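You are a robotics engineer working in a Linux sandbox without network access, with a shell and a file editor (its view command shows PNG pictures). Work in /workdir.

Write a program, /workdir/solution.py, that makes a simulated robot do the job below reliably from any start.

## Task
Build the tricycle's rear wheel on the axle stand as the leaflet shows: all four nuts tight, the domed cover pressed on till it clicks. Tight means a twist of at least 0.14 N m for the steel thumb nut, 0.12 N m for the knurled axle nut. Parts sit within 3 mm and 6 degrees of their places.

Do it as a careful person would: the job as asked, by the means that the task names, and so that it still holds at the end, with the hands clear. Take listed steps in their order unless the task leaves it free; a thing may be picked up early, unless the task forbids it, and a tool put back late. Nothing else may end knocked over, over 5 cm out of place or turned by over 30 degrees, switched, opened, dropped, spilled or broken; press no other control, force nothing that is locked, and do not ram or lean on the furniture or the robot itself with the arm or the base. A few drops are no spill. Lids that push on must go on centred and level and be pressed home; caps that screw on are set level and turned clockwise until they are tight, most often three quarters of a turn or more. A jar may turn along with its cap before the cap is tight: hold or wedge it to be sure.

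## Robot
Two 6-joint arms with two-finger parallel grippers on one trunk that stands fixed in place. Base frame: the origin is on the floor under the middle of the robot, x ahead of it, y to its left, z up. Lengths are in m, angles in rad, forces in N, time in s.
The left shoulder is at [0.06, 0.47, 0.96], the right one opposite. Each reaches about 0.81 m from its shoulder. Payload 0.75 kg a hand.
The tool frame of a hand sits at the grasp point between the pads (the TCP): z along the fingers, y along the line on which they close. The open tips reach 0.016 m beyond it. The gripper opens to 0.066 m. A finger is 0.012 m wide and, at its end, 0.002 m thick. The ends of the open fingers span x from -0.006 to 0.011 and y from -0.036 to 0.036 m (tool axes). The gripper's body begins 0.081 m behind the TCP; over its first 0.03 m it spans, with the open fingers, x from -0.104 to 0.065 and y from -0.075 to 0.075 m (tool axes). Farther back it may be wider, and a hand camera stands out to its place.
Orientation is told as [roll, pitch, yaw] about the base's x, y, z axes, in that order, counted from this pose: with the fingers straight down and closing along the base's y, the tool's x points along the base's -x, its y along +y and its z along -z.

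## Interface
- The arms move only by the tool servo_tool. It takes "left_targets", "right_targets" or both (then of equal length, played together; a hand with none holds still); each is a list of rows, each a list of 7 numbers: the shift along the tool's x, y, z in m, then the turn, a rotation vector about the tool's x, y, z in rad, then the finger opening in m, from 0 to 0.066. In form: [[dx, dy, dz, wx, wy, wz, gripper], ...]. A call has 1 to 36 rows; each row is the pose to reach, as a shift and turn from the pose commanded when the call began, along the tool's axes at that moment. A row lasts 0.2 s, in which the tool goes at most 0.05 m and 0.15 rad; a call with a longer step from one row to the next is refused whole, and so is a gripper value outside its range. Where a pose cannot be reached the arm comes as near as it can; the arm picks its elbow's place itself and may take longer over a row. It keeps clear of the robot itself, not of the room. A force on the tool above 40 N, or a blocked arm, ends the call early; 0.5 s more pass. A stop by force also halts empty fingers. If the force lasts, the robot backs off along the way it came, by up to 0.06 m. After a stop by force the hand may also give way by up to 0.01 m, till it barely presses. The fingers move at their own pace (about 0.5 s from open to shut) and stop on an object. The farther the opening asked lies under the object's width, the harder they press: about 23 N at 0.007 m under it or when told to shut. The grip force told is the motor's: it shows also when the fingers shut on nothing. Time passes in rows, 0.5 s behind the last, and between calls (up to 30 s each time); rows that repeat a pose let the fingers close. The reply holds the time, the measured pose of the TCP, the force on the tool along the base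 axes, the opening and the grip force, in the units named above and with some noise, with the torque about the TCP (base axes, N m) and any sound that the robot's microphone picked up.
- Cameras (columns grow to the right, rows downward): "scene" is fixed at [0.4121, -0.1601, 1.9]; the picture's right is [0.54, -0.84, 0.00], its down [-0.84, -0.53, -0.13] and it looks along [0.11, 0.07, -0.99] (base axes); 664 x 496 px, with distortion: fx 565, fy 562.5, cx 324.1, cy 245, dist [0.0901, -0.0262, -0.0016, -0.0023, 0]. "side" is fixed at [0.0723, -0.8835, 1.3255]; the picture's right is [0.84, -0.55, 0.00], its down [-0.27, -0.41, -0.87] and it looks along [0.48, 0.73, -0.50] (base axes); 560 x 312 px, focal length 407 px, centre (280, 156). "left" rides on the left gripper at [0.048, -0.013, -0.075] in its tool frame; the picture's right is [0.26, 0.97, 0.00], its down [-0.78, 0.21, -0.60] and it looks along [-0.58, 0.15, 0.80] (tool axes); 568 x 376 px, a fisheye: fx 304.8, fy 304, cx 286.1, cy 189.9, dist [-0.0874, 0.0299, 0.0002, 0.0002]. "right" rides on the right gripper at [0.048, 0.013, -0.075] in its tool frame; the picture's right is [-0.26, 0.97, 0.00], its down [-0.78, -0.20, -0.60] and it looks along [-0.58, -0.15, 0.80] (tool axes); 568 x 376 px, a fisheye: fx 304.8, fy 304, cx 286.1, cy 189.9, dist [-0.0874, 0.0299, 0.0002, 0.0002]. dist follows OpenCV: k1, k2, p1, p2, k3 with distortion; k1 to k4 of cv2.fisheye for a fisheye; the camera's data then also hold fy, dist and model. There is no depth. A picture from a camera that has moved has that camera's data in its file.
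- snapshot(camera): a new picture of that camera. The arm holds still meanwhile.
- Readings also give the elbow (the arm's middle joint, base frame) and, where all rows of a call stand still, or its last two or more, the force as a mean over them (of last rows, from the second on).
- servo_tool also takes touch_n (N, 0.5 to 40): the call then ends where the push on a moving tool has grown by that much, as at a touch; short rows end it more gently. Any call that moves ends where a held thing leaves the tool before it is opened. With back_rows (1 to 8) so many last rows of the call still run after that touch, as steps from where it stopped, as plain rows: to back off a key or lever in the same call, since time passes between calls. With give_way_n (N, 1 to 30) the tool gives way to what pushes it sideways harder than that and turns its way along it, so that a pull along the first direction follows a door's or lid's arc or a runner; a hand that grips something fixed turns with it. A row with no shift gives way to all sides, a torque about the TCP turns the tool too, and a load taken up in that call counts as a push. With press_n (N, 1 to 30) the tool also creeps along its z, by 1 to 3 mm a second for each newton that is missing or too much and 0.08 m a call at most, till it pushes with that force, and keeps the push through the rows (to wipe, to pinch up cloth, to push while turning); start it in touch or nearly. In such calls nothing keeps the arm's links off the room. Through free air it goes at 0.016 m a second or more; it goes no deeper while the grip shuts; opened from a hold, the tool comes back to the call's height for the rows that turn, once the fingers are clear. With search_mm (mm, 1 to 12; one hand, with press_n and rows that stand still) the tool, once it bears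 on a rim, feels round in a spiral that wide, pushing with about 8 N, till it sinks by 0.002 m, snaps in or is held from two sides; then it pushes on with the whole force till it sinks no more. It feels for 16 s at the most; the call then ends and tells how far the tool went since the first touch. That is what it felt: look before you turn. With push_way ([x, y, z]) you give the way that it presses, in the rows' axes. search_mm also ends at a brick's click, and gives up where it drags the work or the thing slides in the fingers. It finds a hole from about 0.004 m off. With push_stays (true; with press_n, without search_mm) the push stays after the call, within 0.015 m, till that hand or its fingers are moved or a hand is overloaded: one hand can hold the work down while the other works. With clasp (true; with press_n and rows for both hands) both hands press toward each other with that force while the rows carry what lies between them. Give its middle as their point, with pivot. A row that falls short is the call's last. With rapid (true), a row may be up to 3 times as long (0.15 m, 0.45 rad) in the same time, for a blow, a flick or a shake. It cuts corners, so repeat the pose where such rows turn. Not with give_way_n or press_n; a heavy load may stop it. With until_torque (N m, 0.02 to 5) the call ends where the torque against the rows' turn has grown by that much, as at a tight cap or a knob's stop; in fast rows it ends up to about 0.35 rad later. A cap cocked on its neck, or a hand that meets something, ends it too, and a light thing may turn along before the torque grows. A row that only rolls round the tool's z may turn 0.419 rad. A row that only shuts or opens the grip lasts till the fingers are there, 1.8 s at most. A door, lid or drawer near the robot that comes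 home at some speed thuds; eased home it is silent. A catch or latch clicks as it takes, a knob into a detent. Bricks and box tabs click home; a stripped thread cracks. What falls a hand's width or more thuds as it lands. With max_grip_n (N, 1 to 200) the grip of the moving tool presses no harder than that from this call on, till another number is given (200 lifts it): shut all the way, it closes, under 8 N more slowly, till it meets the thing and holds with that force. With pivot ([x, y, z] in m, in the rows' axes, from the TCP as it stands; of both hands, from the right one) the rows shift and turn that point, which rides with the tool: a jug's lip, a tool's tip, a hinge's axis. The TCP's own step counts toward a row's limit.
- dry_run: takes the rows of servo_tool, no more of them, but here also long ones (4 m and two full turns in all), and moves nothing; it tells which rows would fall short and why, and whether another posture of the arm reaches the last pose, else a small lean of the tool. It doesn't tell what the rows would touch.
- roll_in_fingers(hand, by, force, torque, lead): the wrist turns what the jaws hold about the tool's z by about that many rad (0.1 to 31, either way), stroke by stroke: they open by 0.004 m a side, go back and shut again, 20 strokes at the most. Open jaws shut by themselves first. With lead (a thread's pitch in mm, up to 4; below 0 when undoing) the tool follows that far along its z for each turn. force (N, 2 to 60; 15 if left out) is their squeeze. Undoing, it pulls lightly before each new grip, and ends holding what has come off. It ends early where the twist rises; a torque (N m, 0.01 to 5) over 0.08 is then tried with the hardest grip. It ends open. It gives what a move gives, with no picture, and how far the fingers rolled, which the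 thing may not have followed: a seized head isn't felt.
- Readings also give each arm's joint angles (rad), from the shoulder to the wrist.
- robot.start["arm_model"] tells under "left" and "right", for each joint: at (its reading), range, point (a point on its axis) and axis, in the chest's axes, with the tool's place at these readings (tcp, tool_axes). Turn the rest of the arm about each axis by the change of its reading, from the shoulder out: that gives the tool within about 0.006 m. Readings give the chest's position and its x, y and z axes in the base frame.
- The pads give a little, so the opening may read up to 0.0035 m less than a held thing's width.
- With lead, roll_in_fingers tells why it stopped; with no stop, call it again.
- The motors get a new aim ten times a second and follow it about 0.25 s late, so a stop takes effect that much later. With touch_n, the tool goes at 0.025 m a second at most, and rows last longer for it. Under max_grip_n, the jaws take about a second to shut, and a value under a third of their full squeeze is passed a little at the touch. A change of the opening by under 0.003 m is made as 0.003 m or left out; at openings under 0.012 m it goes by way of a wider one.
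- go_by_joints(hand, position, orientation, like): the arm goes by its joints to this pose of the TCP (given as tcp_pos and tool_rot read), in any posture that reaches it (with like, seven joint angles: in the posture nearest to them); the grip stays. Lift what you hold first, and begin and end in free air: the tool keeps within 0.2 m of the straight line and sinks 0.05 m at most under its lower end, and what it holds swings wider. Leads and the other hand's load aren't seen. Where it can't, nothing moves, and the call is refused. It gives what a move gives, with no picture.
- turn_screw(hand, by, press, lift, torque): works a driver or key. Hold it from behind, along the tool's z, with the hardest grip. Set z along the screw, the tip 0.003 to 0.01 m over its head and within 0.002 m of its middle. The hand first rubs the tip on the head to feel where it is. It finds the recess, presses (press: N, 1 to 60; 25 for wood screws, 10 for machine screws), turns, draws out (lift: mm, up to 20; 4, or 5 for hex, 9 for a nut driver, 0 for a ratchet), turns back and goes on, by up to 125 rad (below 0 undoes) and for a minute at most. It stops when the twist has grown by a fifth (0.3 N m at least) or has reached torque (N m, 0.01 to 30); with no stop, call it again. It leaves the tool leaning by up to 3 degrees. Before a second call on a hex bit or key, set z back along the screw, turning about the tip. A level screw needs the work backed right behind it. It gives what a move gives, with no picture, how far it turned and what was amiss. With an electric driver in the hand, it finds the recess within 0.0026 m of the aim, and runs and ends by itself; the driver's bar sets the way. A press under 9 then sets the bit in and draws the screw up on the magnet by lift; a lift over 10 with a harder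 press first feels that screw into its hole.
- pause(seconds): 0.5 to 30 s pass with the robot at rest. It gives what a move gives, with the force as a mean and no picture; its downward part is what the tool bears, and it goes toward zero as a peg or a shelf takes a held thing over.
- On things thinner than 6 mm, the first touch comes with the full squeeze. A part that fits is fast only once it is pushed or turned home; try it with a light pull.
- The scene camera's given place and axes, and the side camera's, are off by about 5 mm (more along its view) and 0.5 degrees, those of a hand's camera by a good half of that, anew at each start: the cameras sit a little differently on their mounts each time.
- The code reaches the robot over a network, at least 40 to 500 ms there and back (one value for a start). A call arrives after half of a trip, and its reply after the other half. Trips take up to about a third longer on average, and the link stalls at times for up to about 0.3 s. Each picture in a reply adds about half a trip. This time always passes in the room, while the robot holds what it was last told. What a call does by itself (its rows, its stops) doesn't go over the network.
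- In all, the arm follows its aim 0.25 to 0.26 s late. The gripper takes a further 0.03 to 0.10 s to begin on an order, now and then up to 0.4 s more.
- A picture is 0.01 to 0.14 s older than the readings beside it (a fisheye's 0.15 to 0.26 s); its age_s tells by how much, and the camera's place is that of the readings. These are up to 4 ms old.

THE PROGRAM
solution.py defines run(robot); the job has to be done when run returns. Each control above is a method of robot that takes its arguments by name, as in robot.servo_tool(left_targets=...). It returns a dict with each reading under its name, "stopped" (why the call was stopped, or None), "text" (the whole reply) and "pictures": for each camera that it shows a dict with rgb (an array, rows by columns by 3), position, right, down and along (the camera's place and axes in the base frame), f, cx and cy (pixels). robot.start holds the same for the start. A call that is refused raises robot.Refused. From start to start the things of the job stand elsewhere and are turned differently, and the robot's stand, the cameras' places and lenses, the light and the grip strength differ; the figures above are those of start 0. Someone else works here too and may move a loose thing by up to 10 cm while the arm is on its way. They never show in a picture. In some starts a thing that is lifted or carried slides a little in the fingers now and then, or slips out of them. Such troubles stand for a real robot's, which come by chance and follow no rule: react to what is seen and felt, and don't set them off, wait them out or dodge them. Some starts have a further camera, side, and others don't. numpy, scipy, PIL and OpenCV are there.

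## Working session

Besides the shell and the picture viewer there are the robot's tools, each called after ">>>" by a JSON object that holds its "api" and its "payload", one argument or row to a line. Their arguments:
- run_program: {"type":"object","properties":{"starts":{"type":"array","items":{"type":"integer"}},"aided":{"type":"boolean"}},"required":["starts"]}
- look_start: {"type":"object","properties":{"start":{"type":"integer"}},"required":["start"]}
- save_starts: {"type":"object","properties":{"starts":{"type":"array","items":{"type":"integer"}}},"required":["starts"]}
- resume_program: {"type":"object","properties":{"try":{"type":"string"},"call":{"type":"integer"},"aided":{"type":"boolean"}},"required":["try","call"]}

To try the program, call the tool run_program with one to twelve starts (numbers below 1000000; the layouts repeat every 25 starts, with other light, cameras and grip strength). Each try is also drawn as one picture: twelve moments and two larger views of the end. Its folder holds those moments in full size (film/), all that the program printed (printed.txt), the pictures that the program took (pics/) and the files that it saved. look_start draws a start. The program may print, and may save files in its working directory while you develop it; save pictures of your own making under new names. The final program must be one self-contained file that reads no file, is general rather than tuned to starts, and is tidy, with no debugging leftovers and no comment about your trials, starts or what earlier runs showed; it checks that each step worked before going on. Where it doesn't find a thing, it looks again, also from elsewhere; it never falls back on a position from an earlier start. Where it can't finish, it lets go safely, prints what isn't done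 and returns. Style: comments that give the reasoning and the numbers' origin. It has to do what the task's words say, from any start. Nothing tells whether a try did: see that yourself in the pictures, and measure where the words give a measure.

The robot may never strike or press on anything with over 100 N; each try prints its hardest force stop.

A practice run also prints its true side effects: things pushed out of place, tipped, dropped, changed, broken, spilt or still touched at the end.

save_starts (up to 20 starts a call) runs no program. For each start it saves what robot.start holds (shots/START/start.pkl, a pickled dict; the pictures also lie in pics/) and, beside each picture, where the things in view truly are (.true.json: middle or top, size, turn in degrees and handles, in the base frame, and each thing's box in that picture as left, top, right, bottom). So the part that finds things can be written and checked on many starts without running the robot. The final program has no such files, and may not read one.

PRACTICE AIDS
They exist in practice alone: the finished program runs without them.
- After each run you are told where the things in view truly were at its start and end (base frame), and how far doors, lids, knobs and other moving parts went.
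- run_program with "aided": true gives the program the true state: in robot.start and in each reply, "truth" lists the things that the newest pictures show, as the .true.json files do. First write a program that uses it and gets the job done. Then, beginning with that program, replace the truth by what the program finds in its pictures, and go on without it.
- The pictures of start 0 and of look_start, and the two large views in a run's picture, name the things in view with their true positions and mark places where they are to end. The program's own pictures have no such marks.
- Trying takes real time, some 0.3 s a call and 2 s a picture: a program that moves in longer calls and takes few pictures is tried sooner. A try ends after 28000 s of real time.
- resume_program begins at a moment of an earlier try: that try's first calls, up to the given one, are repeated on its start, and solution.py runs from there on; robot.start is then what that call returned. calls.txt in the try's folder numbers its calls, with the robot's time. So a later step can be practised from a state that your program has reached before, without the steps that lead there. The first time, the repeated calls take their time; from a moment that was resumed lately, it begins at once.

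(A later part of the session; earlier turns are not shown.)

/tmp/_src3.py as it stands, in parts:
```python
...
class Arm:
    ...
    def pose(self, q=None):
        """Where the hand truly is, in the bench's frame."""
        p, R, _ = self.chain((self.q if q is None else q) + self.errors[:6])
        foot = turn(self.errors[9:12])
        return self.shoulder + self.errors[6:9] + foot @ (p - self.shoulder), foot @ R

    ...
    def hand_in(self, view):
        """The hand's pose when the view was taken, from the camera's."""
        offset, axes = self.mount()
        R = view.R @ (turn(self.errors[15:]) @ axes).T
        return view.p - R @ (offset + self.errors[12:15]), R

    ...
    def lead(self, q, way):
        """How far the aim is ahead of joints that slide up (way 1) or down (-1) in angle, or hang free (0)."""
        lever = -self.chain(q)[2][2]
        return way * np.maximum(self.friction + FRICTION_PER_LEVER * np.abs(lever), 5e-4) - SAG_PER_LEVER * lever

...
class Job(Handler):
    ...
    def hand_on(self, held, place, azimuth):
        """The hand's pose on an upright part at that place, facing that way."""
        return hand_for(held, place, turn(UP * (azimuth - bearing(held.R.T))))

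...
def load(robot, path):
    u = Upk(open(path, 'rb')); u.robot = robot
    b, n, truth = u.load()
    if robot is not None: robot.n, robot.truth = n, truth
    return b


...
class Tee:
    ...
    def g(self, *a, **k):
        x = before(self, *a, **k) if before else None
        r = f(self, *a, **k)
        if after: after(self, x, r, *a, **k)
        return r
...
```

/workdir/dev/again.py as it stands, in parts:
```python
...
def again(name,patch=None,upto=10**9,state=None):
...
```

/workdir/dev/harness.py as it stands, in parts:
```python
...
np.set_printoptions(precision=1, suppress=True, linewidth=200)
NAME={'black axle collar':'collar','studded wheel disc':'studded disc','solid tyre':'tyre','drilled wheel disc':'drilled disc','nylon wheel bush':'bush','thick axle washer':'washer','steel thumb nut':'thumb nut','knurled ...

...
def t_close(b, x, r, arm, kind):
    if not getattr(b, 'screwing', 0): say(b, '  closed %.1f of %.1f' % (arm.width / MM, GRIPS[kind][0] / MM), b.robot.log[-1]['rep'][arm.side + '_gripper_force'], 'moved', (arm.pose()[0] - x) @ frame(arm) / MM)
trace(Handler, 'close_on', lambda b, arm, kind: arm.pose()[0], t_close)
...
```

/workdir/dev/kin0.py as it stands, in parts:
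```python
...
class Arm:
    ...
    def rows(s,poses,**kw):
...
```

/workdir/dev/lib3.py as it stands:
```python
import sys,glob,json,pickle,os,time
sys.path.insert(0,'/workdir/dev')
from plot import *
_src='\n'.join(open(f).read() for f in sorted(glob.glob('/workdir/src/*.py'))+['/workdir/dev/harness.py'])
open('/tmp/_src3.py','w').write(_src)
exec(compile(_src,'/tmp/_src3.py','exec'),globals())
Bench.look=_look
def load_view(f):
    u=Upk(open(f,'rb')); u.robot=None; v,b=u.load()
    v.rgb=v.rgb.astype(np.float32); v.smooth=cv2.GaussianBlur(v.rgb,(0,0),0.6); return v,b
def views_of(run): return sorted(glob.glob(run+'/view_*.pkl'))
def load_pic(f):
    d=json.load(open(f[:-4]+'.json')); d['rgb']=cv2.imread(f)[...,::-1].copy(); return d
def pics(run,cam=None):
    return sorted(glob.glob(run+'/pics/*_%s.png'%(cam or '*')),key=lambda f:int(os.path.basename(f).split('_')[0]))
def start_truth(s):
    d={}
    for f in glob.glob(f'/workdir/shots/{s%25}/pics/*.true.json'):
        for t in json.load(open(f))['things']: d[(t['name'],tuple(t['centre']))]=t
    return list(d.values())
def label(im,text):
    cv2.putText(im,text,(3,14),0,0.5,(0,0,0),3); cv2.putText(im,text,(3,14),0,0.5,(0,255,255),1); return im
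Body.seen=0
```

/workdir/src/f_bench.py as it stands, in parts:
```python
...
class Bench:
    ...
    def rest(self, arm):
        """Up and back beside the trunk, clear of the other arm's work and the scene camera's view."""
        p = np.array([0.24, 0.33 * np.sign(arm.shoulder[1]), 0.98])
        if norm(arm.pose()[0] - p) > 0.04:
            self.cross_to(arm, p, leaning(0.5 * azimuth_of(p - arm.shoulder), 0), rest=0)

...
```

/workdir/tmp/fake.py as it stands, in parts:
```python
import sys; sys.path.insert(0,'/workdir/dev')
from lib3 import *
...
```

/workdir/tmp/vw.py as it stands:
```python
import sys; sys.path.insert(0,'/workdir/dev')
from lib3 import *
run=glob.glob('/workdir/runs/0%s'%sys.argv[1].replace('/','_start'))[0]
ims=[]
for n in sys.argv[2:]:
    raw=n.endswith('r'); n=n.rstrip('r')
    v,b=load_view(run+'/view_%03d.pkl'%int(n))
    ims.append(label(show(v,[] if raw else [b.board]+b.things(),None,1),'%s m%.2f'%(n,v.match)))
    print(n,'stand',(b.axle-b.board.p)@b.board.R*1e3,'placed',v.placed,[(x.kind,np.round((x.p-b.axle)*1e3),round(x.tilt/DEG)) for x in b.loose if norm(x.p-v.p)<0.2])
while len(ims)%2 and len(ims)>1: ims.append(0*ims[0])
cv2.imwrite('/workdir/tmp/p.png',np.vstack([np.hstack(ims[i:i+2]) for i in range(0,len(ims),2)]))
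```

```bash
cd /workdir; cat tmp/lg.py; cat > tmp/tl.py <<'E'
import sys,glob,pickle,numpy as np
np.set_printoptions(precision=1,suppress=True,linewidth=200)
run=glob.glob('/workdir/runs/0%s'%sys.argv[1].replace('/','_start'))[0]
L=pickle.load(open(run+'/log.pkl','rb'))
for e in L[int(sys.argv[2])-1:int(sys.argv[3])]:
    r=e['rep']; kw=e['kw']
    if e['call']=='snapshot':
        print(e['n'],'snap',kw['camera'],' | '.join('%s %s y%s t%s'%(t['name'].split()[-2][:4]+t['name'].split()[-1][:4],np.array(t['centre'])*1e3,t['yaw'],t['tilt']) for t in r.get('truth') or [] if any(k in t['name'] for k in sys.argv[4:])))
    else:
        s='right' if 'right_targets' in kw else 'left'; rows=kw[s+'_targets']
        print(e['n'],'t%.1f'%r['t'],s[0],len(rows),'rows g%.0f'%(rows[-1][6]*1e3),'R'*bool(kw.get('rapid')),'tcp',np.array(r[s+'_tcp_pos'])*1e3,'yaw %.0f'%np.degrees(r[s+'_tool_rot'][2]),'F',np.array(r[s+'_ft_force']),'Tz %.2f w %.1f'%(r[s+'_torque'][2],r[s+'_gripper_width']*1e3),r.get('heard') or '',(r['stopped'] or '')[:30])
E
python3 tmp/tl.py 39/79 472 488 studded stand; python3 tmp/tl.py 39/58 524 546 studded stand
```

```text
import sys,pickle,glob
run=glob.glob('/workdir/runs/0%s'%sys.argv[1].replace('/','_start'))[0]
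L=pickle.load(open(run+'/log.pkl','rb'))
a,b=int(sys.argv[2]),int(sys.argv[3]); side=sys.argv[4] if len(sys.argv)>4 else 'right'
for e in L:
    if a<=e['n']<=b:
        r=e['rep']; kw=e['kw']
        if e['call']=='snapshot': print(e['n'],'snap',kw['camera']); continue
        rows=kw.get(side+'_targets') or []
        print(e['n'],'t%.1f'%r['t'],len(rows),{k:v for k,v in kw.items() if 'targets' not in k},[round(x,4) for x in rows[-1]] if rows else '',r[side+'_tcp_pos'],'F',r[side+'_ft_force'],'w',r[side+'_gripper_width'],r.get('heard') or '',[l for l in r['text'].split('\n') if not l.startswith(('t:','left_','right_','chest'))])
472 t1023.2 r 1 rows g30  tcp [ 448.  -263.6  826.2] yaw 38 F [ 1.4  1.3 -0.1] Tz 0.02 w 29.4  
473 t1025.4 r 7 rows g30  tcp [ 447.8 -263.9  857.8] yaw 39 F [-0.8  0.5 -2.3] Tz 0.04 w 29.4  
474 snap right wheedisc [ 493. -250.  801.] y-16.0 t0 | axlestan [ 493. -250.  795.] y-90.0 t0
475 t1029.9 r 13 rows g66  tcp [451.1  66.4 811.4] yaw 41 F [-4.3 -8.2  1.4] Tz 0.05 w 66.0  
476 snap right wheedisc [ 521. -221.  801.] y-18.0 t0 | axlestan [ 520. -221.  795.] y-92.0 t0
477 t1033.3 r 8 rows g40  tcp [482.6 103.8 810.2] yaw 55 F [1.  1.6 1.3] Tz 0.02 w 40.0  
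478 snap right wheedisc [ 521. -221.  801.] y-18.0 t0 | axlestan [ 520. -221.  795.] y-92.0 t0
479 t1035.6 r 4 rows g40  tcp [481.9 104.5 790.8] yaw 54 F [-4.2 -6.9  3.2] Tz -0.05 w 40.0  
480 t1037.0 r 3 rows g40  tcp [479.5 104.1 787.7] yaw 54 F [-0.2 -0.9  2. ] Tz -0.02 w 40.0  
481 t1039.2 r 7 rows g40  tcp [479.5 106.2 779.6] yaw 55 F [-2.4 -3.   1.6] Tz -0.01 w 40.0  
482 t1040.6 r 3 rows g40  tcp [479.1 104.6 774.8] yaw 54 F [-4.9 -7.7  2.2] Tz 0.04 w 40.0  
483 t1041.8 r 1 rows g0  tcp [479.9 105.2 775.6] yaw 55 F [-0.1 -1.1  0.4] Tz 0.05 w 24.0  
484 t1044.0 r 7 rows g0  tcp [478.6 106.  809.3] yaw 55 F [ 5.   8.5 -2.7] Tz -0.02 w 24.0  
485 snap right wheedisc [ 521. -221.  801.] y-18.0 t0 | axlestan [ 520. -221.  795.] y-92.0 t0
486 t1051.2 r 29 rows g0  tcp [ 490.6 -243.8  882. ] yaw -61 F [0.6 0.5 1.7] Tz 0.00 w 24.0  
487 snap right wheedisc [ 521. -221.  801.] y-18.0 t0 | axlestan [ 520. -221.  795.] y-92.0 t0
488 t1055.3 r 3 rows g0  tcp [ 490.3 -242.   875.3] yaw -62 F [1.1 1.4 1. ] Tz 0.04 w 24.0  
524 snap right wheedisc [588. -54. 801.] y134.0 t0 | axlestan [588. -54. 795.] y-89.0 t0
525 t1005.3 r 8 rows g0 R tcp [557.5 -78.5 836.7] yaw 0 F [-9.9 -9.3  4. ] Tz 0.06 w 18.5  
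526 t1007.8 r 8 rows g30 R tcp [553.9 -84.6 824.6] yaw 89 F [-7.3 -4.9  0.5] Tz -0.01 w 29.5  
527 t1010.7 r 8 rows g0 R tcp [558.3 -80.1 835.6] yaw 0 F [-10.2  -9.6   2.8] Tz 0.08 w 18.5  
528 t1013.4 r 8 rows g30 R tcp [552.8 -82.5 824.7] yaw 90 F [-6.7 -4.3  2. ] Tz -0.08 w 29.5  
529 t1016.2 r 8 rows g0 R tcp [556.5 -77.3 836. ] yaw 1 F [-6.6 -6.1  1.6] Tz 0.08 w 18.5  
530 t1018.7 r 8 rows g30 R tcp [555.1 -84.  823.7] yaw 89 F [-8.4 -5.6  0.9] Tz -0.02 w 29.5  
531 t1021.6 r 8 rows g0 R tcp [557.1 -78.3 834.9] yaw 0 F [-9.6 -7.4  0.9] Tz 0.08 w 18.5  
532 t1024.1 r 8 rows g30 R tcp [553.2 -85.2 823. ] yaw 89 F [-8.1 -4.6  0.4] Tz -0.05 w 29.5  
533 t1026.9 r 8 rows g0 R tcp [562.  -83.5 834.8] yaw 0 F [-9.1 -8.7  1.4] Tz 0.06 w 18.5  
534 t1029.5 r 8 rows g30 R tcp [ 577.5 -106.3  822. ] yaw 86 F [ 0.9 -4.4 -2.7] Tz -0.57 w 31.0  
535 snap right wheedisc [573. -63. 802.] y-156.0 t4 | axlestan [573. -63. 796.] y-102.0 t0
536 t1034.2 r 10 rows g30  tcp [538.9 -69.  825. ] yaw 91 F [ 0.9  1.8 -1.6] Tz -0.04 w 29.5  
537 t1036.5 r 8 rows g30  tcp [552.7 -81.2 824.2] yaw 90 F [-7.8 -4.9  0.2] Tz 0.08 w 29.5  
538 t1039.0 r 8 rows g0 R tcp [559.9 -83.2 834.3] yaw 0 F [-6.4 -6.7  0.6] Tz 0.03 w 0.0  
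539 t1040.4 l 4 rows g66  tcp [241.4 324.8 977.2] yaw -20 F [-2.2  0.5 -0.8] Tz 0.00 w 65.8  
540 t1041.3 l 1 rows g66  tcp [241.6 324.7 977.3] yaw -20 F [-2.1  0.3 -1. ] Tz 0.05 w 65.8  
541 t1042.8 r 4 rows g0  tcp [560.1 -83.  837.8] yaw 0 F [-4.4 -4.8 -0.6] Tz 0.01 w 0.0  
542 t1044.1 r 1 rows g10  tcp [559.4 -80.4 838.1] yaw 0 F [-1.9 -0.3  0. ] Tz -0.01 w 10.0  
543 t1045.7 r 5 rows g10  tcp [559.1 -81.2 868.9] yaw 0 F [-0.3  0.5 -1.9] Tz -0.03 w 10.0  
544 snap right wheedisc [573. -64. 801.] y161.0 t0 | axlestan [573. -64. 795.] y-102.0 t0
545 t1051.1 r 10 rows g66  tcp [ 549.7 -101.   855.4] yaw 32 F [ 5.2  4.  -0.9] Tz -0.04 w 66.0  
546 snap right wheedisc [573. -64. 801.] y161.0 t0 | axlestan [573. -64. 795.] y-102.0 t0
```

```bash
cd /workdir; python3 tmp/vw.py 39/58 524r 535r 535 544; python3 tmp/lg.py 39/58 531 535
```

```text
524 stand [37.  -2.8 -0. ] placed True [('cover', array([-150.,  -27.,   -0.]), 0)]
535 stand [37.  -2.8 -0. ] placed False [('cover', array([-150.,  -27.,   -0.]), 0)]
535 stand [37.  -2.8 -0. ] placed False [('cover', array([-150.,  -27.,   -0.]), 0)]
544 stand [37.  -2.8 -0. ] placed False [('cover', array([-150.,  -27.,   -0.]), 0)]
531 t1021.6 8 {'rapid': True, 'until_torque': 0.07} [-0.0106, -0.002, -0.007, 0.6796, 0.0014, 1.4272, 0.0] [0.5571, -0.0783, 0.8349] F [-9.6, -7.4, 0.9] w 0.0185  ["right joints allow a turn about the tool's z of: [2.094, -4.014]"]
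532 t1024.1 8 {'rapid': True} [0.0073, -0.0065, 0.0088, -0.6801, -0.0017, -1.4278, 0.0298] [0.5532, -0.0852, 0.823] F [-8.1, -4.6, 0.4] w 0.0295  ["right joints allow a turn about the tool's z of: [4.014, -1.92]"]
533 t1026.9 8 {'rapid': True, 'until_torque': 0.07} [-0.011, -0.003, -0.0071, 0.6803, 0.0019, 1.4274, 0.0] [0.562, -0.0835, 0.8348] F [-9.1, -8.7, 1.4] w 0.0185  ["right joints allow a turn about the tool's z of: [2.094, -4.014]"]
534 t1029.5 8 {'rapid': True} [0.0071, -0.0057, 0.0088, -0.6799, -0.0018, -1.4276, 0.0298] [0.5775, -0.1063, 0.822] F [0.9, -4.4, -2.7] w 0.031  ["right joints allow a turn about the tool's z of: [4.014, -1.92]"]
535 snap right
```

View /workdir/tmp/p.png

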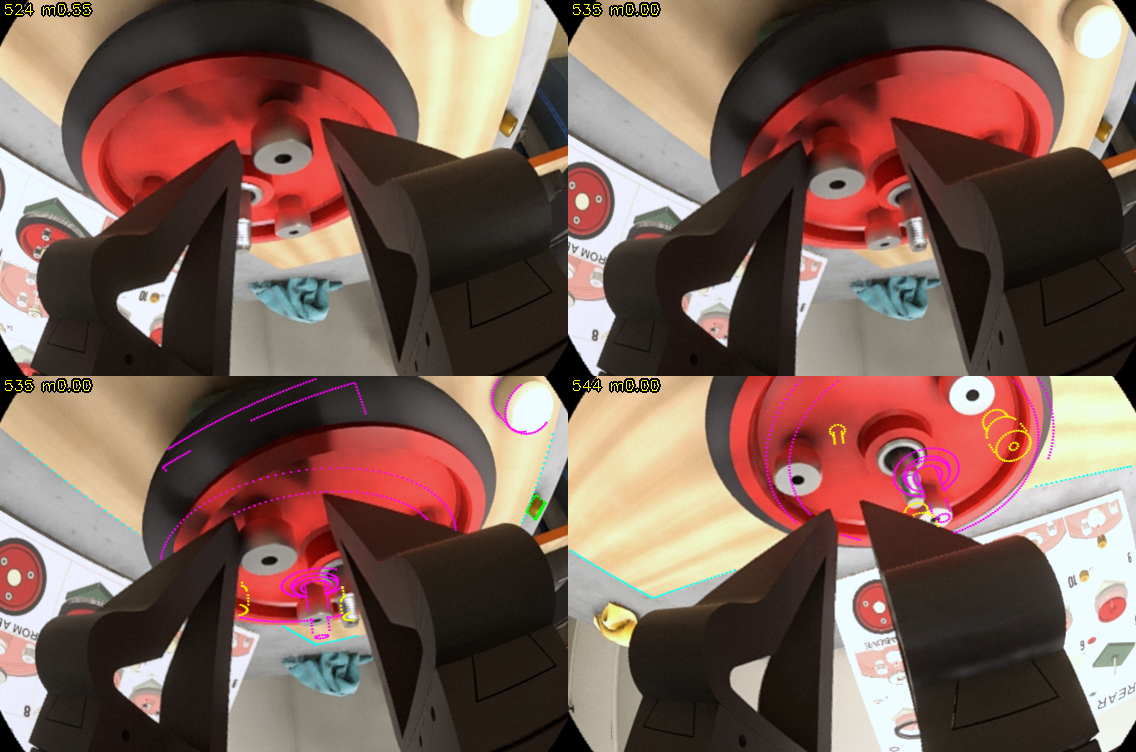

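```bash
cd /workdir; cat > tmp/ag2.py <<'E'
import sys; sys.path.insert(0,'/workdir/dev')
from again import *
np.set_printoptions(precision=1,suppress=True,linewidth=200)
def patch(g):
    g['say']=lambda *a:0; g['print']=lambda *a,**k:0
    def stand(b):
        t=[t for t in b.robot.last_truth if t['name']=='studded wheel disc']
        return t and np.array(t[0]['centre'][:2])*1e3
    def off(b,held,place):
        p,R=b.right.pose(); return (p-b.hand_on(held,place,g['bearing'](R))[0])@g['turn'](g['UP']*g['azimuth_of'](place-b.right.shoulder))*1e3
    def after(b,x,r,held,place,az,lead,**k):
        F=g['turn'](g['UP']*g['azimuth_of'](place-b.right.shoulder))
        print(b.robot.n,'FWD' if k.get('opening')==0 else '  back','az %.0f'%np.degrees(az),'start',x,'end',off(b,held,place),'lead',(lead@F)[:2]*1e3,'w %.1f'%(b.right.width*1e3),'STOP'*(not r))
    g['trace'](g['Job'],'stroke',lambda b,held,place,az,lead,**k:off(b,held,place),after)
    def gauged(b,x,part,view,seat):
        if part is not None and getattr(b,'screwing',0):
            p,R=b.right.hand_in(view); F=g['turn'](g['UP']*g['bearing'](R))
            print('      nut from pinch (ahead, left, up)',(part.p+part.axis*g['GRIPS'][seat.kind][1]-p-R@g['PINCH'])@F*1e3,'true stand',stand(b))
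    g['trace'](g['Job'],'gauge',after=gauged)
again(sys.argv[1],patch,int(sys.argv[3]),sys.argv[2])
E
grep "== state \(09\|10\)" runs/039_start65/out.txt; python3 tmp/ag2.py 39/65 09 757 2>&1 | tail -62
```

```text
== state 09 at call 645, t=1344, cpu=144
== state 10 at call 753, t=1590, cpu=158
678 FWD az -8 start [ 1.  -1.2  1.9] end [0.3 2.1 1.9] lead [-0.7 -1.6] w 20.4 
679   back az 72 start [0.3 2.1 1.2] end [0.3 0.3 0.3] lead [-0.6  0.4] w 31.6 
680 FWD az -8 start [0.3 0.3 1.2] end [-0.6  3.5 -0.8] lead [-0.3 -3.3] w 20.8 
681   back az 72 start [-0.6  3.5 -1.5] end [-0.8  0.1 -0.6] lead [-0.2  0.4] w 30.8 
682 FWD az -8 start [-0.8  0.1  0.3] end [-1.3  4.3  0.3] lead [ 1.  -4.1] w 20.4 
683   back az 72 start [-1.3  4.3 -0.4] end [-0.6  0.  -0.4] lead [0.1 0.4] w 31.4 
684 FWD az -8 start [-0.6  0.   0.6] end [-0.5  4.4  0.3] lead [ 1.  -4.1] w 20.4 
685   back az 72 start [-0.5  4.4 -0.4] end [0.1 0.5 0.1] lead [0.  0.2] w 31.4 
      nut from pinch (ahead, left, up) [ 2.1  4.8 -1.3] true stand [ 640. -101.]
688 FWD az -8 start [0.9 1.2 0.6] end [0.8 0.2 0.8] lead [ 0.7 -4. ] w 20.8 
689   back az 72 start [0.8 0.2 0.1] end [-0.3 -0.5  0.9] lead [0.1 0.4] w 30.8 
690 FWD az -8 start [-0.3 -0.5  1.9] end [-0.5  1.5  1.7] lead [ 1.  -4.1] w 20.4 
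691   back az 72 start [-0.5  1.5  1. ] end [ 0.6  0.2 -0. ] lead [-0.2  0.3] w 31.4 
692 FWD az -8 start [0.6 0.2 0.9] end [0.2 1.2 2.1] lead [ 1.  -4.1] w 20.4 
693   back az 72 start [0.2 1.2 1.4] end [-0.3  0.4  0.5] lead [0.  0.1] w 31.4 
694 FWD az -8 start [-0.3  0.4  1.4] end [-0.6  2.6  0.7] lead [ 1.  -4.1] w 20.4 
695   back az 72 start [-0.6  2.6  0. ] end [-0.   1.2  1.1] lead [ 0.  -0.5] w 31.6 
696 FWD az -8 start [-0.   1.2  2.1] end [-0.1  2.5  2. ] lead [ 1.  -4.1] w 20.4 
697   back az 72 start [-0.1  2.5  1.3] end [-0.   1.2  0.1] lead [ 0.  -1.1] w 31.6 
      nut from pinch (ahead, left, up) [-0.3  4.9 -1.3] true stand [635. -99.]
700 FWD az -8 start [-0.6  0.6  0.8] end [0.8 0.3 1.2] lead [ 0.7 -4. ] w 20.6 
701   back az 72 start [0.8 0.3 0.5] end [ 0.2 -2.1  0.4] lead [-0.1 -0.1] w 30.6 
702 FWD az -8 start [ 0.2 -2.1  1.4] end [-0.7  1.6  0.9] lead [ 0.9 -4.1] w 20.4 
703   back az 72 start [-0.7  1.6  0.2] end [-0.  -0.9 -0.5] lead [-0.1  0.3] w 31.4 
704 FWD az -8 start [-0.  -0.9  0.5] end [0.4 0.7 1.1] lead [ 0.9 -4.1] w 20.4 
705   back az 72 start [0.4 0.7 0.4] end [0.5 0.7 0.8] lead [-0.3  0. ] w 31.6 
706 FWD az -8 start [0.5 0.7 1.7] end [-0.2  1.6  1.1] lead [ 0.9 -4.1] w 20.8 
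707   back az 72 start [-0.2  1.6  0.4] end [-0.5 -1.2  0.3] lead [-0.   0.6] w 30.8 
708 FWD az -8 start [-0.5 -1.2  1.3] end [-1.   3.   0.5] lead [ 0.9 -4.1] w 20.4 
709   back az 72 start [-1.   3.  -0.2] end [-0.4  0.6  0.4] lead [0.2 0.3] w 31.4 
      nut from pinch (ahead, left, up) [ 0.7  3.3 -1.3] true stand [632. -97.]
712 FWD az -8 start [ 0.7 -0.1  0.6] end [-0.2  0.4  0.8] lead [ 0.9 -4.1] w 20.6 
713   back az 72 start [-0.2  0.4  0.1] end [ 0.2 -0.5  0.2] lead [0.1 0.6] w 30.8 
714 FWD az -8 start [ 0.2 -0.5  1.2] end [-0.5  1.8  0.8] lead [ 0.9 -4.1] w 20.4 
715   back az 72 start [-0.5  1.8  0.1] end [-0.3  0.3 -1.1] lead [0.3 0.4] w 31.4 
716 FWD az -8 start [-0.3  0.3 -0.1] end [-1.6  3.1 -0.4] lead [ 0.9 -4.1] w 20.4 
717   back az 72 start [-1.6  3.1 -1.1] end [-0.2  1.2 -0.2] lead [ 0.3 -0.2] w 31.4 
718 FWD az -8 start [-0.2  1.2  0.8] end [-0.9  2.9  0.6] lead [ 0.9 -4.1] w 20.4 
719   back az 72 start [-0.9  2.9 -0.1] end [-0.   2.6 -0.6] lead [ 0.4 -1.5] w 31.4 
721 FWD az -8 start [-0.3  2.2  0.7] end [-1.3  3.7  0.1] lead [ 0.9 -4.1] w 20.8 
722   back az 72 start [-1.3  3.7 -0.6] end [ 0.4  3.6 -0.4] lead [ 0.2 -3.3] w 30.8 
      nut from pinch (ahead, left, up) [-2.2  5.  -0.7] true stand [625. -95.]
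725 FWD az -8 start [-0.4 -2.   1. ] end [0.2 0.3 0.8] lead [ 0.9 -4.2] w 20.4 
726   back az 72 start [0.2 0.3 0.1] end [ 0.5 -5.2  0.1] lead [-0.1 -0.7] w 31.4 
728 FWD az -8 start [-0.1  0.3  0.5] end [0.3 0.3 0.9] lead [ 0.9 -4.1] w 20.8 
729   back az 72 start [0.3 0.3 0.2] end [-0.1 -1.1  0.7] lead [-0.1 -0.2] w 30.8 
730 FWD az -8 start [-0.1 -1.1  1.7] end [1.  0.4 1.5] lead [ 0.6 -4. ] w 20.4 
731   back az 72 start [1.  0.4 0.8] end [-0.6 -0.6 -0. ] lead [0.2 0.1] w 31.4 
732 FWD az -8 start [-0.6 -0.6  1. ] end [-0.2  1.2  0.8] lead [ 0.9 -4.2] w 20.4 
733   back az 72 start [-0.2  1.2  0.1] end [-0.1 -0.6 -0.5] lead [0.2 0.4] w 31.6 
734 FWD az -8 start [-0.1 -0.6  0.5] end [0.4 1.3 0.4] lead [ 0.9 -4.2] w 20.8 
735   back az 72 start [ 0.4  1.3 -0.3] end [ 0.4 -1.5 -0.2] lead [0.  1.2] w 30.8 
      nut from pinch (ahead, left, up) [ 1.7  2.5 -0.9] true stand [624. -94.]
737 FWD az -8 start [ 0.1 -2.3  0.9] end [ 0.3 -0.4  0.7] lead [ 0.7 -4. ] w 20.4 
738   back az 72 start [ 0.3 -0.4 -0. ] end [ 0.6  0.7 -0.2] lead [-0.3  0.8] w 31.4 
739 FWD az -8 start [0.6 0.7 0.7] end [ 1.3 -0.7  1.2] lead [ 0.7 -4. ] w 20.4 STOP
741   back az 72 start [ 1.3 -0.8  0.4] end [-1.9 -0.3 -2.3] lead [1.  0.1] w 26.4 
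743 FWD az -8 start [-0.4  0.1  0.3] end [-1.1  0.3  0.7] lead [0. 0.] w 20.4 STOP
745   back az 72 start [-1.1  0.2 -0. ] end [-0.3 -0.6 -2.2] lead [0.2 0.3] w 26.4 
746 FWD az -8 start [-0.3 -0.6 -1.5] end [-0.   0.6 -1.2] lead [0. 0.] w 20.4 STOP
748   back az 72 start [-0.1  0.5 -1.9] end [-0.1  0.8 -2.1] lead [ 0.  -0.4] w 26.4 
749 FWD az -8 start [-0.1  0.8 -1.4] end [-1.4  0.1 -1.5] lead [0. 0.] w 20.4 STOP
```

```bash
cd /workdir; python3 tmp/ag2.py 39/58 06 536 2>&1 | tail -26
```

```text
514 FWD az -7 start [0.1 2.7 2.1] end [1.4 6.7 2.4] lead [-0.7 -3.3] w 18.7 
515   back az 83 start [1.4 6.7 1.7] end [1.3 0.6 1.2] lead [-0.6 -0.3] w 29.7 
516 FWD az -7 start [1.3 0.6 2.1] end [0.4 2.9 2.3] lead [-0.1 -3.7] w 18.5 
517   back az 83 start [0.4 2.9 1.6] end [-1.5 -0.4 -0.3] lead [ 0.1 -0.1] w 29.5 
518 FWD az -7 start [-1.5 -0.4  0.6] end [-0.4  3.   1.1] lead [ 0.5 -4.2] w 18.5 
519   back az 83 start [-0.4  3.   0.4] end [-0.  -0.5  0.5] lead [0.1 0.2] w 29.5 
520 FWD az -7 start [-0.  -0.5  1.4] end [0.7 1.7 1.9] lead [ 0.5 -4.2] w 18.5 
521   back az 83 start [0.7 1.7 1.2] end [ 0.  -0.3  0.3] lead [0.1 0.3] w 29.5 
522 FWD az -7 start [ 0.  -0.3  1.2] end [0.6 1.9 1.5] lead [ 0.5 -4.2] w 18.5 
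523   back az 83 start [0.6 1.9 0.8] end [0.9 0.9 0.6] lead [-0.3 -0.1] w 29.5 
      nut from pinch (ahead, left, up) [-0.6  0.8 -1.2] true stand [588. -54.]
525 FWD az -7 start [-0.3  1.2  1.9] end [0.7 1.3 2.3] lead [ 0.5 -4.2] w 18.5 
526   back az 83 start [0.7 1.3 1.6] end [-0.6 -0.7  0.4] lead [-0.1  0.3] w 29.5 
527 FWD az -7 start [-0.6 -0.7  1.3] end [ 0.4 -0.4  1.4] lead [ 0.4 -4. ] w 18.5 
528   back az 83 start [ 0.4 -0.4  0.7] end [-0.1  1.5  0.8] lead [-0.  -0.5] w 29.5 
529 FWD az -7 start [-0.1  1.5  1.7] end [0.7 2.8 2.1] lead [ 0.5 -4.2] w 18.5 
530   back az 83 start [0.7 2.8 1.4] end [ 0.8 -1.  -0.1] lead [-0.4  0. ] w 29.5 
531 FWD az -7 start [ 0.8 -1.   0.8] end [0.5 1.7 1.1] lead [ 0.5 -4.2] w 18.5 
532   back az 83 start [0.5 1.7 0.4] end [-1.4 -0.9 -0.5] lead [0.3 0.5] w 29.5 
533 FWD az -7 start [-1.4 -0.9  0.4] end [ 1.2 -5.4  1.2] lead [-0.1 -1.5] w 18.5 
534   back az 83 start [ 1.2 -5.4  0.5] end [  4.2 -32.9  -1.6] lead [-0.5  4.2] w 31.0 
```

```bash
cd /workdir; sed -n '/state 02/,/state 03/p' runs/039_start63/out.txt | cut -c1-160 | grep -v settle | head -60; echo ......; sed -n '/state 06/,$p' runs/039_start63/out.txt | cut -c1-160 | grep -v settle | head -70
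```

```text
== state 02 at call 111, t=241, cpu=40
   real 9 min
 [114] pick tyre left at [ 10.6 257.9   0.2] tilt 0 slant 30 az -10 seat ease 0.20
 [122]   closed 19.1 of 19.3 32.1 moved [ 0.6 -0.6  0.4]
 [124]   hold m 0.92/0.89 n 81 shift [0.9 0.3 0.4] turn [ 0.3 -0.1 -0.2] w 19.1 est-true [ 0.4  0.9 -1.3] z 23.3 tilt 1 yaw 21.0
 [126]   hold m 0.91/0.87 n 82 shift [ 0.4  0.1 -0.3] turn [-0.  -0.1 -0.3] w 19.1 est-true [0.1 0.7 0.5] z 121.3 tilt 1 yaw -6.0
 [128]   hold m 0.89/0.85 n 83 shift [ 0.  0. -0.] turn [ 0.  -0.  -0.2] w 19.1 est-true [-0.   0.5  0.6] z 128.3 tilt 0 yaw -7.0
 [128] pick tyre right at [-124.3  156.1  129.2] tilt 0 slant 20 az 38 seat ease 0.20
 [137]   closed 18.5 of 19.3 32.4 moved [-0.9 -1.4  0.3]
 [142]   hold m 0.52/0.14 n 99 shift [ 0.5 -0.8  0.9] turn [-0.1  1.2  0. ] w 18.5 est-true [ 2.6  2.7 -3.5] z 129.3 tilt 3 yaw -4.0
 [142] put on tyre ease 0.19 
 [144]   hold m 0.60/0.12 n 96 shift [-0.7 -0.4  0.7] turn [-0.4  0.3 -0. ] w 17.8 est-true [ 2.5  1.1 -2.5] z 101.3 tilt 2 yaw -18.0
 [148]   hold m 0.65/0.12 n 95 shift [-0.8 -0.   0.4] turn [-0.3  0.2  0. ] w 17.8 est-true [ 1.6  1.3 -1.7] z 54.3 tilt 1 yaw -17.0
 [152]   hold m 0.67/0.25 n 94 shift [-0.4 -0.3  0.5] turn [-0.4 -0.2  0.1] w 17.8 est-true [ 1.8  0.4 -2. ] z 51.3 tilt 1 yaw -18.0
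 [152]   line_up [-0.6 -0.8 51.5] tilt [-0.5 -0.3  0.9]
 [155]   wiggle [ 4.4 -0.6 42.6] tilt [ 0.3 -1.  -0.1]
 [157]   wiggle [ 3.2 -0.4 41.9] tilt [ 0.2 -0.9 -0.3]
 [158]   slide_on [ 3.3 -0.4 41.9] tilt [ 0.1 -0.5 -0.3]
 [159]   hold m 0.71/0.61 n 61 shift [-2.2 -0.7  1.4] turn [-0.2  0.9 -0.6] w 17.5 est-true [ 1.6 -0.2 -3.2] z 43.3 tilt 1 yaw -18.0
 [161]   hold m 0.87/0.81 n 63 shift [-0.6  0.4  0.9] turn [ 0.3 -0.2 -0.2] w 17.5 est-true [ 0.3 -0.7 -0.4] z 45.3 tilt 1 yaw -19.0
 [165]   hold m 0.92/0.85 n 87 shift [ 0.2 -0.1 -0.3] turn [-0.1  0.1  0.2] w 17.7 est-true [ 0.2 -1.3 -0.1] z 54.3 tilt 0 yaw -20.0
 [171]   hold m 0.89/0.83 n 83 shift [-0. -0.  0.] turn [ 0. -0.  0.] w 17.7 est-true [ 0.9 -0.5 -0.1] z 49.3 tilt 0 yaw -20.0
 [175]   hold m 0.91/0.85 n 88 shift [ 0.  -0.  -0.1] turn [-0.  -0.   0.1] w 17.7 est-true [ 1.  -0.8 -0.5] z 52.3 tilt 0 yaw -21.0
 [175]   line_up [ 0.1  0.8 52. ] tilt [ 0.2 -0.   0.3]
 [178]   wiggle [ 2.   0.2 43. ] tilt [ 0.3 -0.8 -0.1]
 [180]   wiggle [ 2.9  0.3 42.5] tilt [ 0.1 -0.8  0.3]
 [181]   slide_on [ 2.7  0.2 42.4] tilt [ 0.2 -0.6 -0. ]
 [182]   hold m 0.86/0.82 n 62 shift [-1.1 -0.1  0.7] turn [ 0.4  0.  -0.2] w 17.7 est-true [ 0.5 -1.2 -0.6] z 42.3 tilt 1 yaw -21.0
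 [184]   hold m 0.92/0.89 n 86 shift [ 0.4  0.  -0.4] turn [-0.2  0.1  0.3] w 17.7 est-true [ 1.1 -0.6 -1.1] z 54.3 tilt 1 yaw -21.0
 [186]   hold m 0.92/0.86 n 86 shift [ 0. -0. -0.] turn [-0.   0.   0.1] w 17.7 est-true [ 1.6 -1.6 -1.7] z 55.3 tilt 0 yaw -20.0
 [188]   hold m 0.91/0.87 n 85 shift [ 0.  0. -0.] turn [-0.  -0.   0.1] w 17.7 est-true [ 1.9 -1.1 -1.6] z 51.3 tilt 1 yaw -20.0
 [188]   line_up [ 0.3 -0.3 51.9] tilt [-0.  -0.3  0.5]
 [191]   wiggle [ 1.  -0.1 42.3] tilt [ 0.1 -0.3 -0.2]
 [193]   wiggle [ 1.7 -0.2 41.5] tilt [ 0.1 -0.7  0.2]
 [194]   slide_on [ 1.6 -0.1 41.6] tilt [ 0.2 -0.2 -0. ]
 [195] stand shifted [ 0.5 -1.8  0. ] match 0.43/0.39
 [195]   hold m 0.83/0.77 n 61 shift [-0.4 -0.   0.9] turn [ 0.5  0.  -0.2] w 17.7 est-true [ 1.9 -0.7 -1.1] z 42.3 tilt 1 yaw -21.0
 [196] set down right
 [198]   hold m 0.90/0.85 n 90 shift [ 0.  -0.  -0.2] turn [-0.2  0.1  0.1] w 17.7 est-true [ 0.7 -0.6 -1.1] z 17.3 tilt 1 yaw -41.0
Trying again: the tyre would not go on.
== state mishap203 at call 203, t=427, cpu=53
 [209]   gauge None
 [211] stand shifted [-0.3  3.2  0. ] match 0.64/0.61
 [211]   gauge None
 [213] pick tyre right at [  38.2 -196.4    0.3] tilt 0 slant 0 az 70 seat ease 0.19
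 [220]   closed 19.0 of 19.3 32.3 moved [ 0.1  0.  -0.1]
 [222]   hold m 0.85/0.73 n 239 shift [ 0.1 -0.2  0.3] turn [-0.  -0.2 -0.5] w 19.0 est-true [ 0.5 -0.2  0.2] z 28.3 tilt 0 yaw -40.0
 [222] put on tyre ease 0.23 
 [224]   hold m 0.92/0.88 n 238 shift [-0.1  0.1 -0. ] turn [ 0.  0. -0.] w 19.0 est-true [ 0.8  0.4 -0.2] z 105.3 tilt 0 yaw -31.0
 [227]   hold m 0.88/0.83 n 234 shift [-0.  0.  0.] turn [ 0.1  0.1 -0.4] w 19.0 est-true [ 0.4  0.3 -0.4] z 54.3 tilt 0 yaw -36.0
 [233]   hold m 0.87/0.82 n 236 shift [-0.   0.  -0.1] turn [ 0.   0.  -0.6] w 19.0 est-true [ 0.   0.1 -0.8] z 50.3 tilt 0 yaw -33.0
 [233]   line_up [-1.2  0.4 50.8] tilt [-0.1  0.2 -0.8]
 [235]   slide_on [-0.1  0.4 39.7] tilt [-0.   0.1  0. ]
 [236] stand shifted [ 2.5 -0.   0. ] match 0.57/0.51
 [236]   hold m 0.84/0.78 n 179 shift [-0. -0. -0.] turn [ 0.  -0.2 -0.5] w 19.0 est-true [-0.1  0.1 -1. ] z 40.3 tilt 0 yaw -33.0
 [240]   gauge m 0.61/0.58 n 286 [-0.4 -0.  37.6] tilt 0.6 est-true [ 2.  -0.6 -2. ] z 39.3 tilt 0 yaw -33.0
== state 03 at call 240, t=491, cpu=57
......
== state 06 at call 515, t=1165, cpu=83
   real 43 min
 [515] turn wheel from -28 by -42
 [522]   closed 18.6 of 19.8 32.3 moved [-0.3 -0.1  0.2]
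 [523]   glide   az 34 -> -11 (-11) [2.2 0.3 0.8] Tz 0.14 w 18.6 t 1182.8
 [527]   now at -73
 [529] pick thumb nut right at [-237.1 -207.8   11.6] tilt 180 slant 140 az 16 seat ease 0.00
 [537]   closed 18.9 of 19.8 32.0 moved [ 0.6 -0.9 -0.1]
 [539]   hold m 0.72/0.68 n 115 shift [0.5 0.2 2.1] turn [-1.2  0.5  0. ] w 18.9 est-true [-0.9  0.6  1.6] z 20.3 tilt 179 yaw -45.0
 [539] set down right
 [541]   hold m 0.58/0.50 n 115 shift [0.6 0.1 0. ] turn [0.  0.1 0.3] w 18.9 est-true [0.  2.1 0.5] z 16.3 tilt 90 yaw -171.0
 [548] pick thumb nut right at [ -45.6 -354.2    9.8] tilt 90 slant 50 az -81 seat ease 0.66
 [555]   closed 18.5 of 19.8 31.8 moved [-0.3 -0.4  0.7]
 [557]   hold m 0.66/0.60 n 106 shift [-1.4 -0.3 -0.4] turn [-0.2 -1.6  0.7] w 18.5 est-true [-0.6  0.3 -1. ] z 28.3 tilt 90 yaw -171.0
 [557] put on thumb nut ease 0.69 angle 47
 [559] stand shifted [ 0.3 -1.6  0. ] match 0.56/0.50
 [559]   hold m 0.75/0.70 n 106 shift [-0.2 -0.   0.2] turn [-0.8  0.5 -0. ] w 18.5 est-true [-0.7  1.2 -0.7] z 111.3 tilt 2 yaw -18.0
 [564] stand shifted [-0.4 -1.4  0. ] match 0.52/0.43
 [564]   hold m 0.64/0.57 n 107 shift [-0.6  0.   0.2] turn [-0.1 -0.3 -0. ] w 18.5 est-true [-1.3  0.5 -0. ] z 72.3 tilt 1 yaw -18.0
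 [570]   hold m 0.45/0.25 n 108 shift [ 3.2  0.3 -2.7] turn [ 1.6 12.4 -0. ] w 18.5 est-true [-1.2  2.9 -2.4] z 66.3 tilt 2 yaw -19.0
 [574]   hold m 0.59/0.42 n 107 shift [ 1.9 -0.2 -0.2] turn [-0.8  0.1  0. ] w 18.5 est-true [-0.8  5.4 -0.9] z 66.3 tilt 11 yaw -19.0
 [577]   line_up [ 0.5  0.1 66.7] tilt [-0.2  0.1  0. ]
 [579]   wiggle [-0.  -2.7 61.4] tilt [-0.7 -0.1 -0.1]
 [581]   wiggle [-0.7 -3.  60.8] tilt [-0.7 -0.5 -0.1]
 [582]   slide_on [-1.7 -3.1 59.6] tilt [-0.3 -0.3 -0.4]
 [583]   hold m 0.61/0.39 n 88 shift [-0.   0.2  0. ] turn [ 0.2 -0.2 -0. ] w 18.5 est-true [-1.7  4.  -0.6] z 59.3 tilt 12 yaw -19.0
 [584]   glide   az 82 -> 67 (67) [1.1 0.3 3.2] Tz 0.08 w 18.5 t 1319.4
 [588]   gauge None
 [590] stand shifted [1.3 1.4 0. ] match 0.59/0.58
 [590]   gauge None
 [638] survey: missing 0
 [652] survey: missing 0
 [668] survey: missing 0
Stopped: the thumb nut is nowhere to be seen. Not done: thumb nut, bush, washer, axle nut, cover.
  truth studded disc [-0.2  1.  52.3] tilt 0 z 36.3
  truth tyre [-0.2  1.  50.3] tilt 0 z 39.3
  truth drilled disc [ 0.8  1.  58.3] tilt 0 z 50.3
  truth bush [-197.2  242.     9.3] tilt 0 z 0.3
  truth washer [-150.2  231.    10.3] tilt 0 z 8.3
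  truth thumb nut [41.8 15.  63.3] tilt 0 z 53.3
  truth thumb nut [-33.2  29.   63.3] tilt 0 z 53.3
  truth thumb nut [  0.8 -74.   74.3] tilt 113 z 59.3
  truth axle nut [-212.2  183.     1.3] tilt 26 z -10.7
  truth cover [-151.2   98.    10.3] tilt 0 z 0.3
  truth board [-40.2   1.    3.3] tilt 0 z -8.7
!end: calls 675 t=1586 cpu=168
```

```bash
cd /workdir; sed -n '/state 02/,$p' runs/039_start64/out.txt | cut -c1-160 | grep -v settle | head -50
```

```text
== state 02 at call 99, t=182, cpu=40
   real 8 min
 [102] pick tyre left at [ 33.8 262.7   0.1] tilt 0 slant 30 az 10 seat ease 0.20
 [111]   closed 17.7 of 19.3 32.9 moved [ 1.8 -0.2  0.6]
 [113]   hold m 0.88/0.86 n 110 shift [-1.7  0.9 -3.4] turn [ 0.8 -1.3 -0.4] w 17.7 est-true [-1.5  0.6 -0.2] z 17.3 tilt 1 yaw -50.0
 [115]   hold m 0.85/0.83 n 111 shift [ 0.2  0.1 -0.3] turn [ 0.1 -0.2 -0.1] w 17.7 est-true [0.1 1.3 0.8] z 126.3 tilt 0 yaw -98.0
 [117]   hold m 0.86/0.84 n 111 shift [ 0.   0.1 -0. ] turn [ 0. -0. -0.] w 17.7 est-true [-0.4  1.4  1.2] z 126.3 tilt 0 yaw -98.0
 [117] pick tyre right at [-174.4   98.8  127.7] tilt 0 slant 25 az 38 seat ease 0.20
 [127]   closed 18.6 of 19.3 33.2 moved [ 0.   0.5 -0. ]
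 [132]   hold m 0.84/0.81 n 97 shift [ 2.4 -0.1  0.6] turn [-0.3 -0.   0.6] w 18.6 est-true [ 0.6 -0.3  0.3] z 125.3 tilt 1 yaw -99.0
 [132] put on tyre ease 0.18 
 [134]   hold m 0.73/0.63 n 118 shift [-0.6 -0.  -6.2] turn [-1.4  0.8  0.8] w 17.7 est-true [-1.7  0.2 -0.1] z 90.3 tilt 2 yaw -124.0
 [140]   hold m 0.88/0.83 n 116 shift [ 2.1 -0.3 -0.7] turn [0.3 0.1 0.7] w 17.7 est-true [ 1.4  0.4 -1.7] z 54.3 tilt 0 yaw -126.0
 [146]   hold m 0.89/0.85 n 114 shift [ 0.3 -0.  -0.1] turn [ 0.  -0.1  0.5] w 17.7 est-true [ 1.   0.3 -1.1] z 51.3 tilt 1 yaw -127.0
 [152]   hold m 0.90/0.86 n 113 shift [ 0.  0. -0.] turn [-0.   0.   0.4] w 17.7 est-true [ 1.4  0.9 -1.8] z 52.3 tilt 1 yaw -128.0
 [153]   line_up [ 0.3 -0.1 50.6] tilt [-0.1  0.2 -0.1]
 [155]   slide_on [ 0.3  0.7 38. ] tilt [ 0.3 -0.1 -0.2]
 [156]   hold m 0.88/0.84 n 80 shift [ 0.2 -0.1  0.1] turn [ 0.2 -0.  -0.1] w 17.7 est-true [ 2.   0.4 -1.8] z 38.3 tilt 1 yaw -129.0
 [160]   gauge m 0.44/0.28 n 238 [ 0.2  0.7 45.1] tilt 1.4 est-true [ 1.  -0.2  5.5] z 39.3 tilt 0 yaw -129.0
 [160] pick tyre right at [ 0.2  0.7 45.1] tilt 1 slant 30 az 61 seat ease 0.20
 [162] stand shifted [0.9 1.  0. ] match 0.60/0.52
 [171]   closed 18.9 of 19.3 32.6 moved [-0.4  0.4 -0.1]
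 [173]   hold m 0.34/0.21 n 194 shift [0. 0. 0.] turn [0. 0. 0.] w 19.5 est-true [-0.  -3.1 16. ] z 36.3 tilt 9 yaw -126.0
 [173] put on tyre ease 0.64 
!  [174] stopped: stopped in row 5 (right hand): the held thing left the tool; the commanded pose is now the measured one
Trying again: stopped in row 5 (right hand): the held thing left the tool; the commanded pose is now the measured one.
== state mishap174 at call 174, t=289, cpu=49
 [179]   gauge None
 [181]   gauge None
 [202] view not placed
 [244] survey: missing 1
 [260] view not placed
 [302] survey: missing 1
 [320] view not placed
 [362] survey: missing 1
 [382] view not placed
 [426] survey: missing 1
 [442] view not placed
 [485] survey: missing 1
Stopped: the tyre is nowhere to be seen. Not done: tyre, drilled disc, thumb nut, thumb nut, thumb nut, bush, washer, axle nut, cover.
  truth collar [-1.7  0.1 30.3] tilt 0 z 24.3
  truth studded disc [-1.7  0.1 52.3] tilt 0 z 35.3
  truth tyre [17.3 -2.9 54.3] tilt 17 z 18.3
  truth drilled disc [ -92.7 -375.9    8.3] tilt 0 z 0.3
  truth bush [-193.7  344.1    9.3] tilt 0 z 0.3
  truth washer [-151.7  230.1   10.3] tilt 0 z 8.3
  truth thumb nut [-187.7 -118.9   10.3] tilt 0 z 0.3
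  truth thumb nut [-100.7 -139.9   10.3] tilt 0 z 0.3
  truth thumb nut [-151.7 -188.9   10.3] tilt 0 z 0.3
  truth axle nut [-211.7   74.1    1.3] tilt 30 z -9.7
```

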